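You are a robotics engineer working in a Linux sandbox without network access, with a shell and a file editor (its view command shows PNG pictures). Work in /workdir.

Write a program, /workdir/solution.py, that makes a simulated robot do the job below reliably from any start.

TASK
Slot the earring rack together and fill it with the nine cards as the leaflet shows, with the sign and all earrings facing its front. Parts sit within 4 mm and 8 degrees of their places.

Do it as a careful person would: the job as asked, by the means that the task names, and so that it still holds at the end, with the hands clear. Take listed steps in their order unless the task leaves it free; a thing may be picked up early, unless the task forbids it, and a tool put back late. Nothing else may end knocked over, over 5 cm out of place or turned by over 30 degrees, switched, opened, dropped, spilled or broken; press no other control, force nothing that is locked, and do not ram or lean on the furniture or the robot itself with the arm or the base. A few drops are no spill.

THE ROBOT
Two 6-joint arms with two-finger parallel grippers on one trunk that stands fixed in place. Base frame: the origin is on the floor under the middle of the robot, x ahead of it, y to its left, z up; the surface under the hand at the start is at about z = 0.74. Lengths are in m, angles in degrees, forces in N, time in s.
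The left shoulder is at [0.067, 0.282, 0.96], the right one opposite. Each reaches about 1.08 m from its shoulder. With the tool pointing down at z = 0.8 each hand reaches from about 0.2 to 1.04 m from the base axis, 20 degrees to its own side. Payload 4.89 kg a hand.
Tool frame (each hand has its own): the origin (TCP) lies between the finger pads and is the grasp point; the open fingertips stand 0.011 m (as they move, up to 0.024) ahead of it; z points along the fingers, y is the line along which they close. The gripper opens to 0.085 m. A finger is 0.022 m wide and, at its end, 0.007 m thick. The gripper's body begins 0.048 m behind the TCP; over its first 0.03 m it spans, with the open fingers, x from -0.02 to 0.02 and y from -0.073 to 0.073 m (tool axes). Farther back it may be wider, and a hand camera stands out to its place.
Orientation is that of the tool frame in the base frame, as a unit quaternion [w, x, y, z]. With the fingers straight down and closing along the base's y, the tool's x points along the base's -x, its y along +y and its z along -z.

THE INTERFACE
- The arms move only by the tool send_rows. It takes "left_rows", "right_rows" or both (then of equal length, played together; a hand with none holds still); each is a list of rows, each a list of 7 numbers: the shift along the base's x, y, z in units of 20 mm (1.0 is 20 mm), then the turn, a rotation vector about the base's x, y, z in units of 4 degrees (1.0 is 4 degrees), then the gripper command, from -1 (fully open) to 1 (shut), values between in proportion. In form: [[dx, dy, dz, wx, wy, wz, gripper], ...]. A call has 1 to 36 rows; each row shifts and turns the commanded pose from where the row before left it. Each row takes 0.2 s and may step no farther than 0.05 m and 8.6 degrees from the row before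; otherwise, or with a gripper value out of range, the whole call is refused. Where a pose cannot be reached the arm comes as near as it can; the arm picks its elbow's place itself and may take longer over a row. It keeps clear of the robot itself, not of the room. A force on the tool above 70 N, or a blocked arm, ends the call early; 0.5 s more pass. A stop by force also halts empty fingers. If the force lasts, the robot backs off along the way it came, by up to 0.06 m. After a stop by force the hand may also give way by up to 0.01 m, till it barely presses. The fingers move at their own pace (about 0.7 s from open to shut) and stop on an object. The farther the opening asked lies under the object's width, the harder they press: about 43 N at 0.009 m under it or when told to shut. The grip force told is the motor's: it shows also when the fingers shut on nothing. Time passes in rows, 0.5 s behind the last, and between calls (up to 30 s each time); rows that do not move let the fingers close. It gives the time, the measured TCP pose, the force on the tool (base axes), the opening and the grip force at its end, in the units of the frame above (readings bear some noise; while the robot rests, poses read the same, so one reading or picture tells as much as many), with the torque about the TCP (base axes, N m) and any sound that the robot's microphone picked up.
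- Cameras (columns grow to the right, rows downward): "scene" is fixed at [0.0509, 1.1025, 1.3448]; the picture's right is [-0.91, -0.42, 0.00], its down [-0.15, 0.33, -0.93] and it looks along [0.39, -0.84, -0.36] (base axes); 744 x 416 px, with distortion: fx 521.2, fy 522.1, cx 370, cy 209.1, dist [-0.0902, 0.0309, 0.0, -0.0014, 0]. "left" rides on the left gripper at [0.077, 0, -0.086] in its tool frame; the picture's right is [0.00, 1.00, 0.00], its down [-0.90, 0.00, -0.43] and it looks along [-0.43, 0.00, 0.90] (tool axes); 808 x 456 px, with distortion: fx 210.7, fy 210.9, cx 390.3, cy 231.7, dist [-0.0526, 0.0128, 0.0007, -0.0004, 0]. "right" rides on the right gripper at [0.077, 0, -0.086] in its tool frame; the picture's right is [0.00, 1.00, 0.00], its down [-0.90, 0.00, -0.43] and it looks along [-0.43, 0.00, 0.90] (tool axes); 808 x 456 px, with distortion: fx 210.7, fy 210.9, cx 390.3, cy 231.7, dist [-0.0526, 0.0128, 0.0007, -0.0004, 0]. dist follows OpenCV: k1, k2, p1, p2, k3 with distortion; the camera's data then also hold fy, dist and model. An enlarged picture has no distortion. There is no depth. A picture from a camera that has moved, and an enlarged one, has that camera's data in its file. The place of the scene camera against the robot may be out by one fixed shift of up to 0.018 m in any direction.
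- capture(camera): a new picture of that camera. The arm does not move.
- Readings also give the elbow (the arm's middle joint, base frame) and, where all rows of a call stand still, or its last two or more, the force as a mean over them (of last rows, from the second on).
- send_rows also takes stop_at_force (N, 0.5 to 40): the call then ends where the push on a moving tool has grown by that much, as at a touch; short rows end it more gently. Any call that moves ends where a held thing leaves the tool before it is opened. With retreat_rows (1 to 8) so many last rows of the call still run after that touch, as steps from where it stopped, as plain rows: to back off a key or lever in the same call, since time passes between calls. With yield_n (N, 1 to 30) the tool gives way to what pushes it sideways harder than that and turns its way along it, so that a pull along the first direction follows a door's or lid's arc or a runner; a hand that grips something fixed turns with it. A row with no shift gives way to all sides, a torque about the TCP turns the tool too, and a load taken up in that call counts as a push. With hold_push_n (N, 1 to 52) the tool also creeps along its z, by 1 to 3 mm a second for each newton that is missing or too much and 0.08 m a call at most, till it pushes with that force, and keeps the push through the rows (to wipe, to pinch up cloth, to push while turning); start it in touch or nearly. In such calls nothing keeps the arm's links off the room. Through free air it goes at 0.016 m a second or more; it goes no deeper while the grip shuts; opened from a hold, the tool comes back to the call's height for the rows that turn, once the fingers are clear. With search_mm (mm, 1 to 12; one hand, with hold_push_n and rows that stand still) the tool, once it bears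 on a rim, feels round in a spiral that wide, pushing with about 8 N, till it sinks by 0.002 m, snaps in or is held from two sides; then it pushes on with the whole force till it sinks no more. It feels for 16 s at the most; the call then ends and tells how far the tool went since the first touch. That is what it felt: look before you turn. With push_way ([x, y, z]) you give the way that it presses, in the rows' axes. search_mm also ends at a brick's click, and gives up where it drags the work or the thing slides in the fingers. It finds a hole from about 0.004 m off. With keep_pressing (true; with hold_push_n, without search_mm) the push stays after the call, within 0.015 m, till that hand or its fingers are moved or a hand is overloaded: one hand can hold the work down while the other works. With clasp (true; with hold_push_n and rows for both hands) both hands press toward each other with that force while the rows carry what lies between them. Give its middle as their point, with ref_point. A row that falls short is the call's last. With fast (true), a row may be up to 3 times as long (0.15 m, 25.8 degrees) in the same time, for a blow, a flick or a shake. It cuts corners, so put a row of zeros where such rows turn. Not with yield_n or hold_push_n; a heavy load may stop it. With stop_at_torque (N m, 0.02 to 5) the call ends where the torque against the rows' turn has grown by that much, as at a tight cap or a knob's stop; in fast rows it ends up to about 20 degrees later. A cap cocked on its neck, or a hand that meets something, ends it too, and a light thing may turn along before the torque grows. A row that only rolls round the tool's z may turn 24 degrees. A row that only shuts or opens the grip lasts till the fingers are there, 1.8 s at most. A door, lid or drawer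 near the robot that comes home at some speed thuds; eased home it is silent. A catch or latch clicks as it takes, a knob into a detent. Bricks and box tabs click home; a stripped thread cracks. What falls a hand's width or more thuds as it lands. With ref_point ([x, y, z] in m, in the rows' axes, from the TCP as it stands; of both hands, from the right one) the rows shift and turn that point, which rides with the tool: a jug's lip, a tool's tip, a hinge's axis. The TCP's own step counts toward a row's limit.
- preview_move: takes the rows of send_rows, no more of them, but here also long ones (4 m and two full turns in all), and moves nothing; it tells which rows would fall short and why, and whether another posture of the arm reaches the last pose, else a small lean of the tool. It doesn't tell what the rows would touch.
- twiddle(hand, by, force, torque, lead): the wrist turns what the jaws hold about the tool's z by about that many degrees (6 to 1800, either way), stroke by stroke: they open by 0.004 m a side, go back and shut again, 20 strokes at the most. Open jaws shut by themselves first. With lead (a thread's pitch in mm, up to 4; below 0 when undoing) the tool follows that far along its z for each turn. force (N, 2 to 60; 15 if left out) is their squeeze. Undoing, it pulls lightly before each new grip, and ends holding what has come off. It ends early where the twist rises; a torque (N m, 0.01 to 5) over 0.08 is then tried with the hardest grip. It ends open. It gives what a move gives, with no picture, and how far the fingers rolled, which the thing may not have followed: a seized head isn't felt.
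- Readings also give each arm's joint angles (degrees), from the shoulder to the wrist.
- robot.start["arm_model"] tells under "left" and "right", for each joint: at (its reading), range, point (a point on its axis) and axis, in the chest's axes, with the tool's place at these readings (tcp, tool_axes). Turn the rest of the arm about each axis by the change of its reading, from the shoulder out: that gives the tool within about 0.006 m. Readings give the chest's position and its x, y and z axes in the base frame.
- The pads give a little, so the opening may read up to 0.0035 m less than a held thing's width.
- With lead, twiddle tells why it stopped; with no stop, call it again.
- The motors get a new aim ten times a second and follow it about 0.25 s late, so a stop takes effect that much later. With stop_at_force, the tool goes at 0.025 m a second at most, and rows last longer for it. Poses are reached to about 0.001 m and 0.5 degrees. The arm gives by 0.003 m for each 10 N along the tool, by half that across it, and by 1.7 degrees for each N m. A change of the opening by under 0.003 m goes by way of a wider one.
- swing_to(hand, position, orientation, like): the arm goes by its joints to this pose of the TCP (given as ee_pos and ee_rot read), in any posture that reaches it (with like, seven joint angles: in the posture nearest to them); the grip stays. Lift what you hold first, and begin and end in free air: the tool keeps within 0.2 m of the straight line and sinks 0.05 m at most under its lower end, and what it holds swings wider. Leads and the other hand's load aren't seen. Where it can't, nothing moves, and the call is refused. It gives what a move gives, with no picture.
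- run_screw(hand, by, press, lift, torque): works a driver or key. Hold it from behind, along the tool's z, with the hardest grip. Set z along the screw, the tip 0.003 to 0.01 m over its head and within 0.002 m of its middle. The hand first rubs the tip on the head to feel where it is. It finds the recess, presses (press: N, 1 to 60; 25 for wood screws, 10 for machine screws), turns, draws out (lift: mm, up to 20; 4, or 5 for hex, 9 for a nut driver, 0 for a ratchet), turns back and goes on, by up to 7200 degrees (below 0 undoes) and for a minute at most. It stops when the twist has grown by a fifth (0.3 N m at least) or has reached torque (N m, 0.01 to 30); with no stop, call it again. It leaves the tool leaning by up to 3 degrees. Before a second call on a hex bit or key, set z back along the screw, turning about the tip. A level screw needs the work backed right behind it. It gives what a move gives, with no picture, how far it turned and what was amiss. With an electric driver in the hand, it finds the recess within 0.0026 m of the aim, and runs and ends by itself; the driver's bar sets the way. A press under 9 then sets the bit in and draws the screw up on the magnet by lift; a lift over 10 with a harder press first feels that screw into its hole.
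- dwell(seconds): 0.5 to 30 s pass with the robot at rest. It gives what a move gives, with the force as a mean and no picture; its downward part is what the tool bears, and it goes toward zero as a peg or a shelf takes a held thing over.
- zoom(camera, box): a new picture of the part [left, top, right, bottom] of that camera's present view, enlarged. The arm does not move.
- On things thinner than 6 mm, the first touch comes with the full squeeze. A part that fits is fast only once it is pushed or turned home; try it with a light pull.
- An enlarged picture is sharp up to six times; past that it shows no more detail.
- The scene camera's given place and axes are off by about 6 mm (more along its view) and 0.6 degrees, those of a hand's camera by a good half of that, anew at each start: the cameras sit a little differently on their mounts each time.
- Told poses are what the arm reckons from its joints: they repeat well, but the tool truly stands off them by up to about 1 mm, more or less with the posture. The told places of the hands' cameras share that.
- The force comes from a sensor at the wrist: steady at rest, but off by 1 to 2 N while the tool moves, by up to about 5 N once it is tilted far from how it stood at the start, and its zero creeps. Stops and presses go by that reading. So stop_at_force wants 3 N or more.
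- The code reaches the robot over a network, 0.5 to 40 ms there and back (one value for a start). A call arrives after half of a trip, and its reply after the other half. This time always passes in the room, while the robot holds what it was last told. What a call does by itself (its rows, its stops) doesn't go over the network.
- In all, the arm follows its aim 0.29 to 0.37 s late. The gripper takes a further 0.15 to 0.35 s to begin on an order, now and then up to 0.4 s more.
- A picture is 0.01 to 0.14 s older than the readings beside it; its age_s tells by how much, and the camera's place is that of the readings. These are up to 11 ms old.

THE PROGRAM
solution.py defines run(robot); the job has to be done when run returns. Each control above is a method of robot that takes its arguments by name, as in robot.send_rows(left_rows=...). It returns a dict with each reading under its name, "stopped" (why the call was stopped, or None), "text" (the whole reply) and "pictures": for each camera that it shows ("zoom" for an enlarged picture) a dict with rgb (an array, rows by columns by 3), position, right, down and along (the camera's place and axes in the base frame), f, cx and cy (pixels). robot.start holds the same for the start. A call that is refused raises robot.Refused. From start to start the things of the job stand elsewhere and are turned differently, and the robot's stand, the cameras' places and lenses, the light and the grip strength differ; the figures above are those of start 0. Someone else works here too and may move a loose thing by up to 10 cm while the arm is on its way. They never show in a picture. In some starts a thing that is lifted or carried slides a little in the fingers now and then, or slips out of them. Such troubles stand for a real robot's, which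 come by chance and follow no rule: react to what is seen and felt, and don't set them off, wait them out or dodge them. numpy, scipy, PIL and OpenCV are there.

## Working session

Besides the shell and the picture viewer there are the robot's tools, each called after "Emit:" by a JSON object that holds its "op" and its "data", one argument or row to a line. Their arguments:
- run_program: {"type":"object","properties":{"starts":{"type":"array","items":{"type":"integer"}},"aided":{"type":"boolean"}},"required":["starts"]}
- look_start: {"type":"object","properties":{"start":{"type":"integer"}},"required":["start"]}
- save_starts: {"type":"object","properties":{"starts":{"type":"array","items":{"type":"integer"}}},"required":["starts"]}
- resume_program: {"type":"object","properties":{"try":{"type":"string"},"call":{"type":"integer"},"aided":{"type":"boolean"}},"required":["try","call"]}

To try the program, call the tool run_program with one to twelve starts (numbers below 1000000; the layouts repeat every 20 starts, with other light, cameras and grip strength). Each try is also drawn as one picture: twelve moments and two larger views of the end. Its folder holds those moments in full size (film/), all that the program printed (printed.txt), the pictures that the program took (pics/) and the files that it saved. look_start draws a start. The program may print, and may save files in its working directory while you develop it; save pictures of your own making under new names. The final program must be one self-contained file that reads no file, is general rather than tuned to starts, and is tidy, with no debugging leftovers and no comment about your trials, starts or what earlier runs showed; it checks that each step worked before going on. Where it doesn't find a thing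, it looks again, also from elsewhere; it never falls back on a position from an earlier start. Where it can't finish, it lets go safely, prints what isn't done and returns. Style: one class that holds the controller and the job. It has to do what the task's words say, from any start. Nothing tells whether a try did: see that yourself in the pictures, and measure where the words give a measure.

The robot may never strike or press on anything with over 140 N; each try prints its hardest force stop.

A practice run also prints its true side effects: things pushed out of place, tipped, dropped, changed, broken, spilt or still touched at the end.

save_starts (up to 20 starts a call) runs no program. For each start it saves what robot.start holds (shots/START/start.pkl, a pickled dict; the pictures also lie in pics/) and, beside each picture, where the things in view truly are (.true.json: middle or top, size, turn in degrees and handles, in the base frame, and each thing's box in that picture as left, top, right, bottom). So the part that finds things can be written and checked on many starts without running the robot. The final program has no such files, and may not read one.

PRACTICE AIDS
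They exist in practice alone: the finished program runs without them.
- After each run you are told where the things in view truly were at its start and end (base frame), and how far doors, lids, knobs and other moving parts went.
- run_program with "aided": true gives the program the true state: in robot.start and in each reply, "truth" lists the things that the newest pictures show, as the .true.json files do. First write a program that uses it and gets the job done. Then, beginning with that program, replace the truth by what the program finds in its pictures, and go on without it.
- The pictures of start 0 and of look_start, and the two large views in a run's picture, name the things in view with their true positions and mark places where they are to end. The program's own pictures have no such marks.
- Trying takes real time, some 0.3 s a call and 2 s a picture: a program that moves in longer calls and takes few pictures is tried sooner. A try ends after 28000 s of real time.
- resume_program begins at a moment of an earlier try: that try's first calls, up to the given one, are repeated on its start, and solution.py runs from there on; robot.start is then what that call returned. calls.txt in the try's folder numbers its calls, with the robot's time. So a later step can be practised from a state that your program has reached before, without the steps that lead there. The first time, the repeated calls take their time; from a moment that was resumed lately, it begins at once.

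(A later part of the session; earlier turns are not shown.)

Emit:
{"op": "run_program", "data": {
  "starts": [634,635,636]
}}

```text
start 634: the program ran to its end; ended at 784 s after 307 calls; force stops 0; side effects: none; picture: runs/041_start634/film.png
truly, at the start (base frame, m): rack base middle [0.533, -0.066, 0.749], turned 156.0 degrees; stepped side panel middle [0.998, 0.217, 0.846], turned -111.0 degrees; stepped side panel middle [0.978, 0.166, 0.846], turned -111.0 degrees; slotted rail middle [0.773, -0.338, 0.751], turned -92.0 degrees; black earring card middle [0.736, 0.218, 0.779], turned -109.0 degrees; black earring card middle [0.751, 0.137, 0.779], turned -109.0 degrees; black earring card middle [0.835, 0.261, 0.779], turned -109.0 degrees; slotted rail middle [0.716, -0.365, 0.751], turned -85.0 degrees; white earring card middle [0.759, 0.287, 0.779], turned -109.0 degrees; white earring card middle [0.774, 0.206, 0.779], turned -109.0 degrees; white earring card middle [0.789, 0.125, 0.779], turned -109.0 degrees; slotted rail middle [0.598, -0.332, 0.751], turned 77.0 degrees; brown earring card middle [0.713, 0.15, 0.779], turned -109.0 degrees; brown earring card middle [0.797, 0.274, 0.779], turned -109.0 degrees; brown earring card middle [0.812, 0.193, 0.779], turned -109.0 degrees; green sign middle [0.867, -0.24, 0.769], turned -88.0 degrees
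truly, at the end (base frame, m): rack base middle [0.533, -0.066, 0.749], turned 156.0 degrees; stepped side panel middle [0.61, -0.101, 0.846], turned 156.0 degrees; stepped side panel middle [0.455, -0.031, 0.846], turned 156.0 degrees; slotted rail middle [0.536, -0.059, 0.812], turned -24.0 degrees; black earring card middle [0.554, -0.02, 0.815], turned 156.0 degrees; black earring card middle [0.497, 0.008, 0.815], turned 156.0 degrees; black earring card middle [0.613, -0.045, 0.815], turned 156.0 degrees; slotted rail middle [0.553, -0.022, 0.782], turned -24.0 degrees; white earring card middle [0.596, -0.082, 0.845], turned 156.0 degrees; white earring card middle [0.479, -0.03, 0.845], turned 155.0 degrees; white earring card middle [0.538, -0.056, 0.845], turned 155.0 degrees; slotted rail middle [0.52, -0.095, 0.842], turned 155.0 degrees; brown earring card middle [0.521, -0.092, 0.875], turned 155.0 degrees; brown earring card middle [0.579, -0.119, 0.875], turned 155.0 degrees; brown earring card middle [0.463, -0.066, 0.875], turned 155.0 degrees; green sign middle [0.508, -0.121, 0.941], turned 155.0 degrees
The rack is put together and holds all nine cards.

start 635: the program ran to its end; ended at 1365 s after 465 calls; force stops 0; side effects: none; picture: runs/041_start635/film.png
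truly, at the start (base frame, m): rack base middle [0.661, -0.029, 0.749], turned -167.0 degrees; stepped side panel middle [0.917, 0.171, 0.846], turned -124.0 degrees; stepped side panel middle [0.887, 0.126, 0.846], turned -124.0 degrees; slotted rail middle [0.551, -0.31, 0.751], turned -121.0 degrees; black earring card middle [0.537, 0.223, 0.779], turned -79.0 degrees; black earring card middle [0.59, 0.16, 0.779], turned -79.0 degrees; black earring card middle [0.602, 0.309, 0.779], turned -79.0 degrees; slotted rail middle [0.669, -0.364, 0.751], turned -90.0 degrees; white earring card middle [0.524, 0.294, 0.779], turned -79.0 degrees; white earring card middle [0.576, 0.231, 0.779], turned -79.0 degrees; white earring card middle [0.629, 0.167, 0.779], turned -79.0 degrees; slotted rail middle [0.717, -0.274, 0.751], turned -89.0 degrees; brown earring card middle [0.551, 0.153, 0.779], turned -79.0 degrees; brown earring card middle [0.563, 0.301, 0.779], turned -79.0 degrees; brown earring card middle [0.616, 0.238, 0.779], turned -79.0 degrees; green sign middle [0.793, -0.297, 0.769], turned -91.0 degrees
truly, at the end (base frame, m): rack base middle [0.661, -0.03, 0.749], turned -167.0 degrees; stepped side panel middle [0.744, -0.012, 0.846], turned -167.0 degrees; stepped side panel middle [0.578, -0.049, 0.846], turned -167.0 degrees; slotted rail middle [0.668, -0.062, 0.842], turned -167.0 degrees; black earring card middle [0.587, 0.006, 0.815], turned -167.0 degrees; black earring card middle [0.712, 0.035, 0.815], turned -167.0 degrees; black earring card middle [0.649, 0.02, 0.815], turned -167.0 degrees; slotted rail middle [0.65, 0.016, 0.782], turned -167.0 degrees; white earring card middle [0.596, -0.033, 0.845], turned -167.0 degrees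; white earring card middle [0.72, -0.005, 0.845], turned -167.0 degrees; white earring card middle [0.658, -0.019, 0.845], turned -167.0 degrees; slotted rail middle [0.659, -0.023, 0.812], turned -167.0 degrees; brown earring card middle [0.666, -0.058, 0.875], turned -167.0 degrees; brown earring card middle [0.605, -0.072, 0.875], turned -167.0 degrees; brown earring card middle [0.729, -0.044, 0.875], turned -167.0 degrees; green sign middle [0.675, -0.089, 0.941], turned -167.0 degrees
The rack is put together and holds all nine cards.

start 636: the program ran to its end; ended at 849 s after 330 calls; force stops 0; side effects: none; picture: runs/041_start636/film.png
truly, at the start (base frame, m): rack base middle [0.58, 0.023, 0.749], turned 18.0 degrees; stepped side panel middle [0.794, 0.279, 0.846], turned -66.0 degrees; stepped side panel middle [0.816, 0.229, 0.846], turned -66.0 degrees; slotted rail middle [0.481, -0.269, 0.751], turned 65.0 degrees; black earring card middle [0.538, 0.341, 0.779], turned -118.0 degrees; black earring card middle [0.539, 0.258, 0.779], turned -118.0 degrees; black earring card middle [0.643, 0.366, 0.779], turned -118.0 degrees; slotted rail middle [0.654, -0.244, 0.751], turned -78.0 degrees; white earring card middle [0.572, 0.404, 0.779], turned -118.0 degrees; white earring card middle [0.573, 0.322, 0.779], turned -118.0 degrees; white earring card middle [0.574, 0.239, 0.779], turned -118.0 degrees; slotted rail middle [0.719, -0.254, 0.751], turned -90.0 degrees; brown earring card middle [0.504, 0.278, 0.779], turned -118.0 degrees; brown earring card middle [0.607, 0.385, 0.779], turned -118.0 degrees; brown earring card middle [0.608, 0.303, 0.779], turned -118.0 degrees; green sign middle [0.78, -0.304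, 0.769], turned -91.0 degrees
truly, at the end (base frame, m): rack base middle [0.58, 0.023, 0.749], turned 18.0 degrees; stepped side panel middle [0.661, 0.049, 0.846], turned 18.0 degrees; stepped side panel middle [0.5, -0.004, 0.846], turned 18.0 degrees; slotted rail middle [0.596, -0.023, 0.782], turned 18.0 degrees; black earring card middle [0.597, -0.027, 0.815], turned 18.0 degrees; black earring card middle [0.658, -0.006, 0.815], turned 18.0 degrees; black earring card middle [0.536, -0.047, 0.815], turned 18.0 degrees; slotted rail middle [0.571, 0.053, 0.842], turned -162.0 degrees; white earring card middle [0.524, -0.008, 0.845], turned 18.0 degrees; white earring card middle [0.646, 0.032, 0.845], turned 18.0 degrees; white earring card middle [0.584, 0.011, 0.845], turned 18.0 degrees; slotted rail middle [0.583, 0.015, 0.812], turned -162.0 degrees; brown earring card middle [0.572, 0.049, 0.875], turned 18.0 degrees; brown earring card middle [0.632, 0.069, 0.875], turned 18.0 degrees; brown earring card middle [0.511, 0.029, 0.875], turned 18.0 degrees; green sign middle [0.562, 0.08, 0.941], turned 18.0 degrees
The rack is put together and holds all nine cards.
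```

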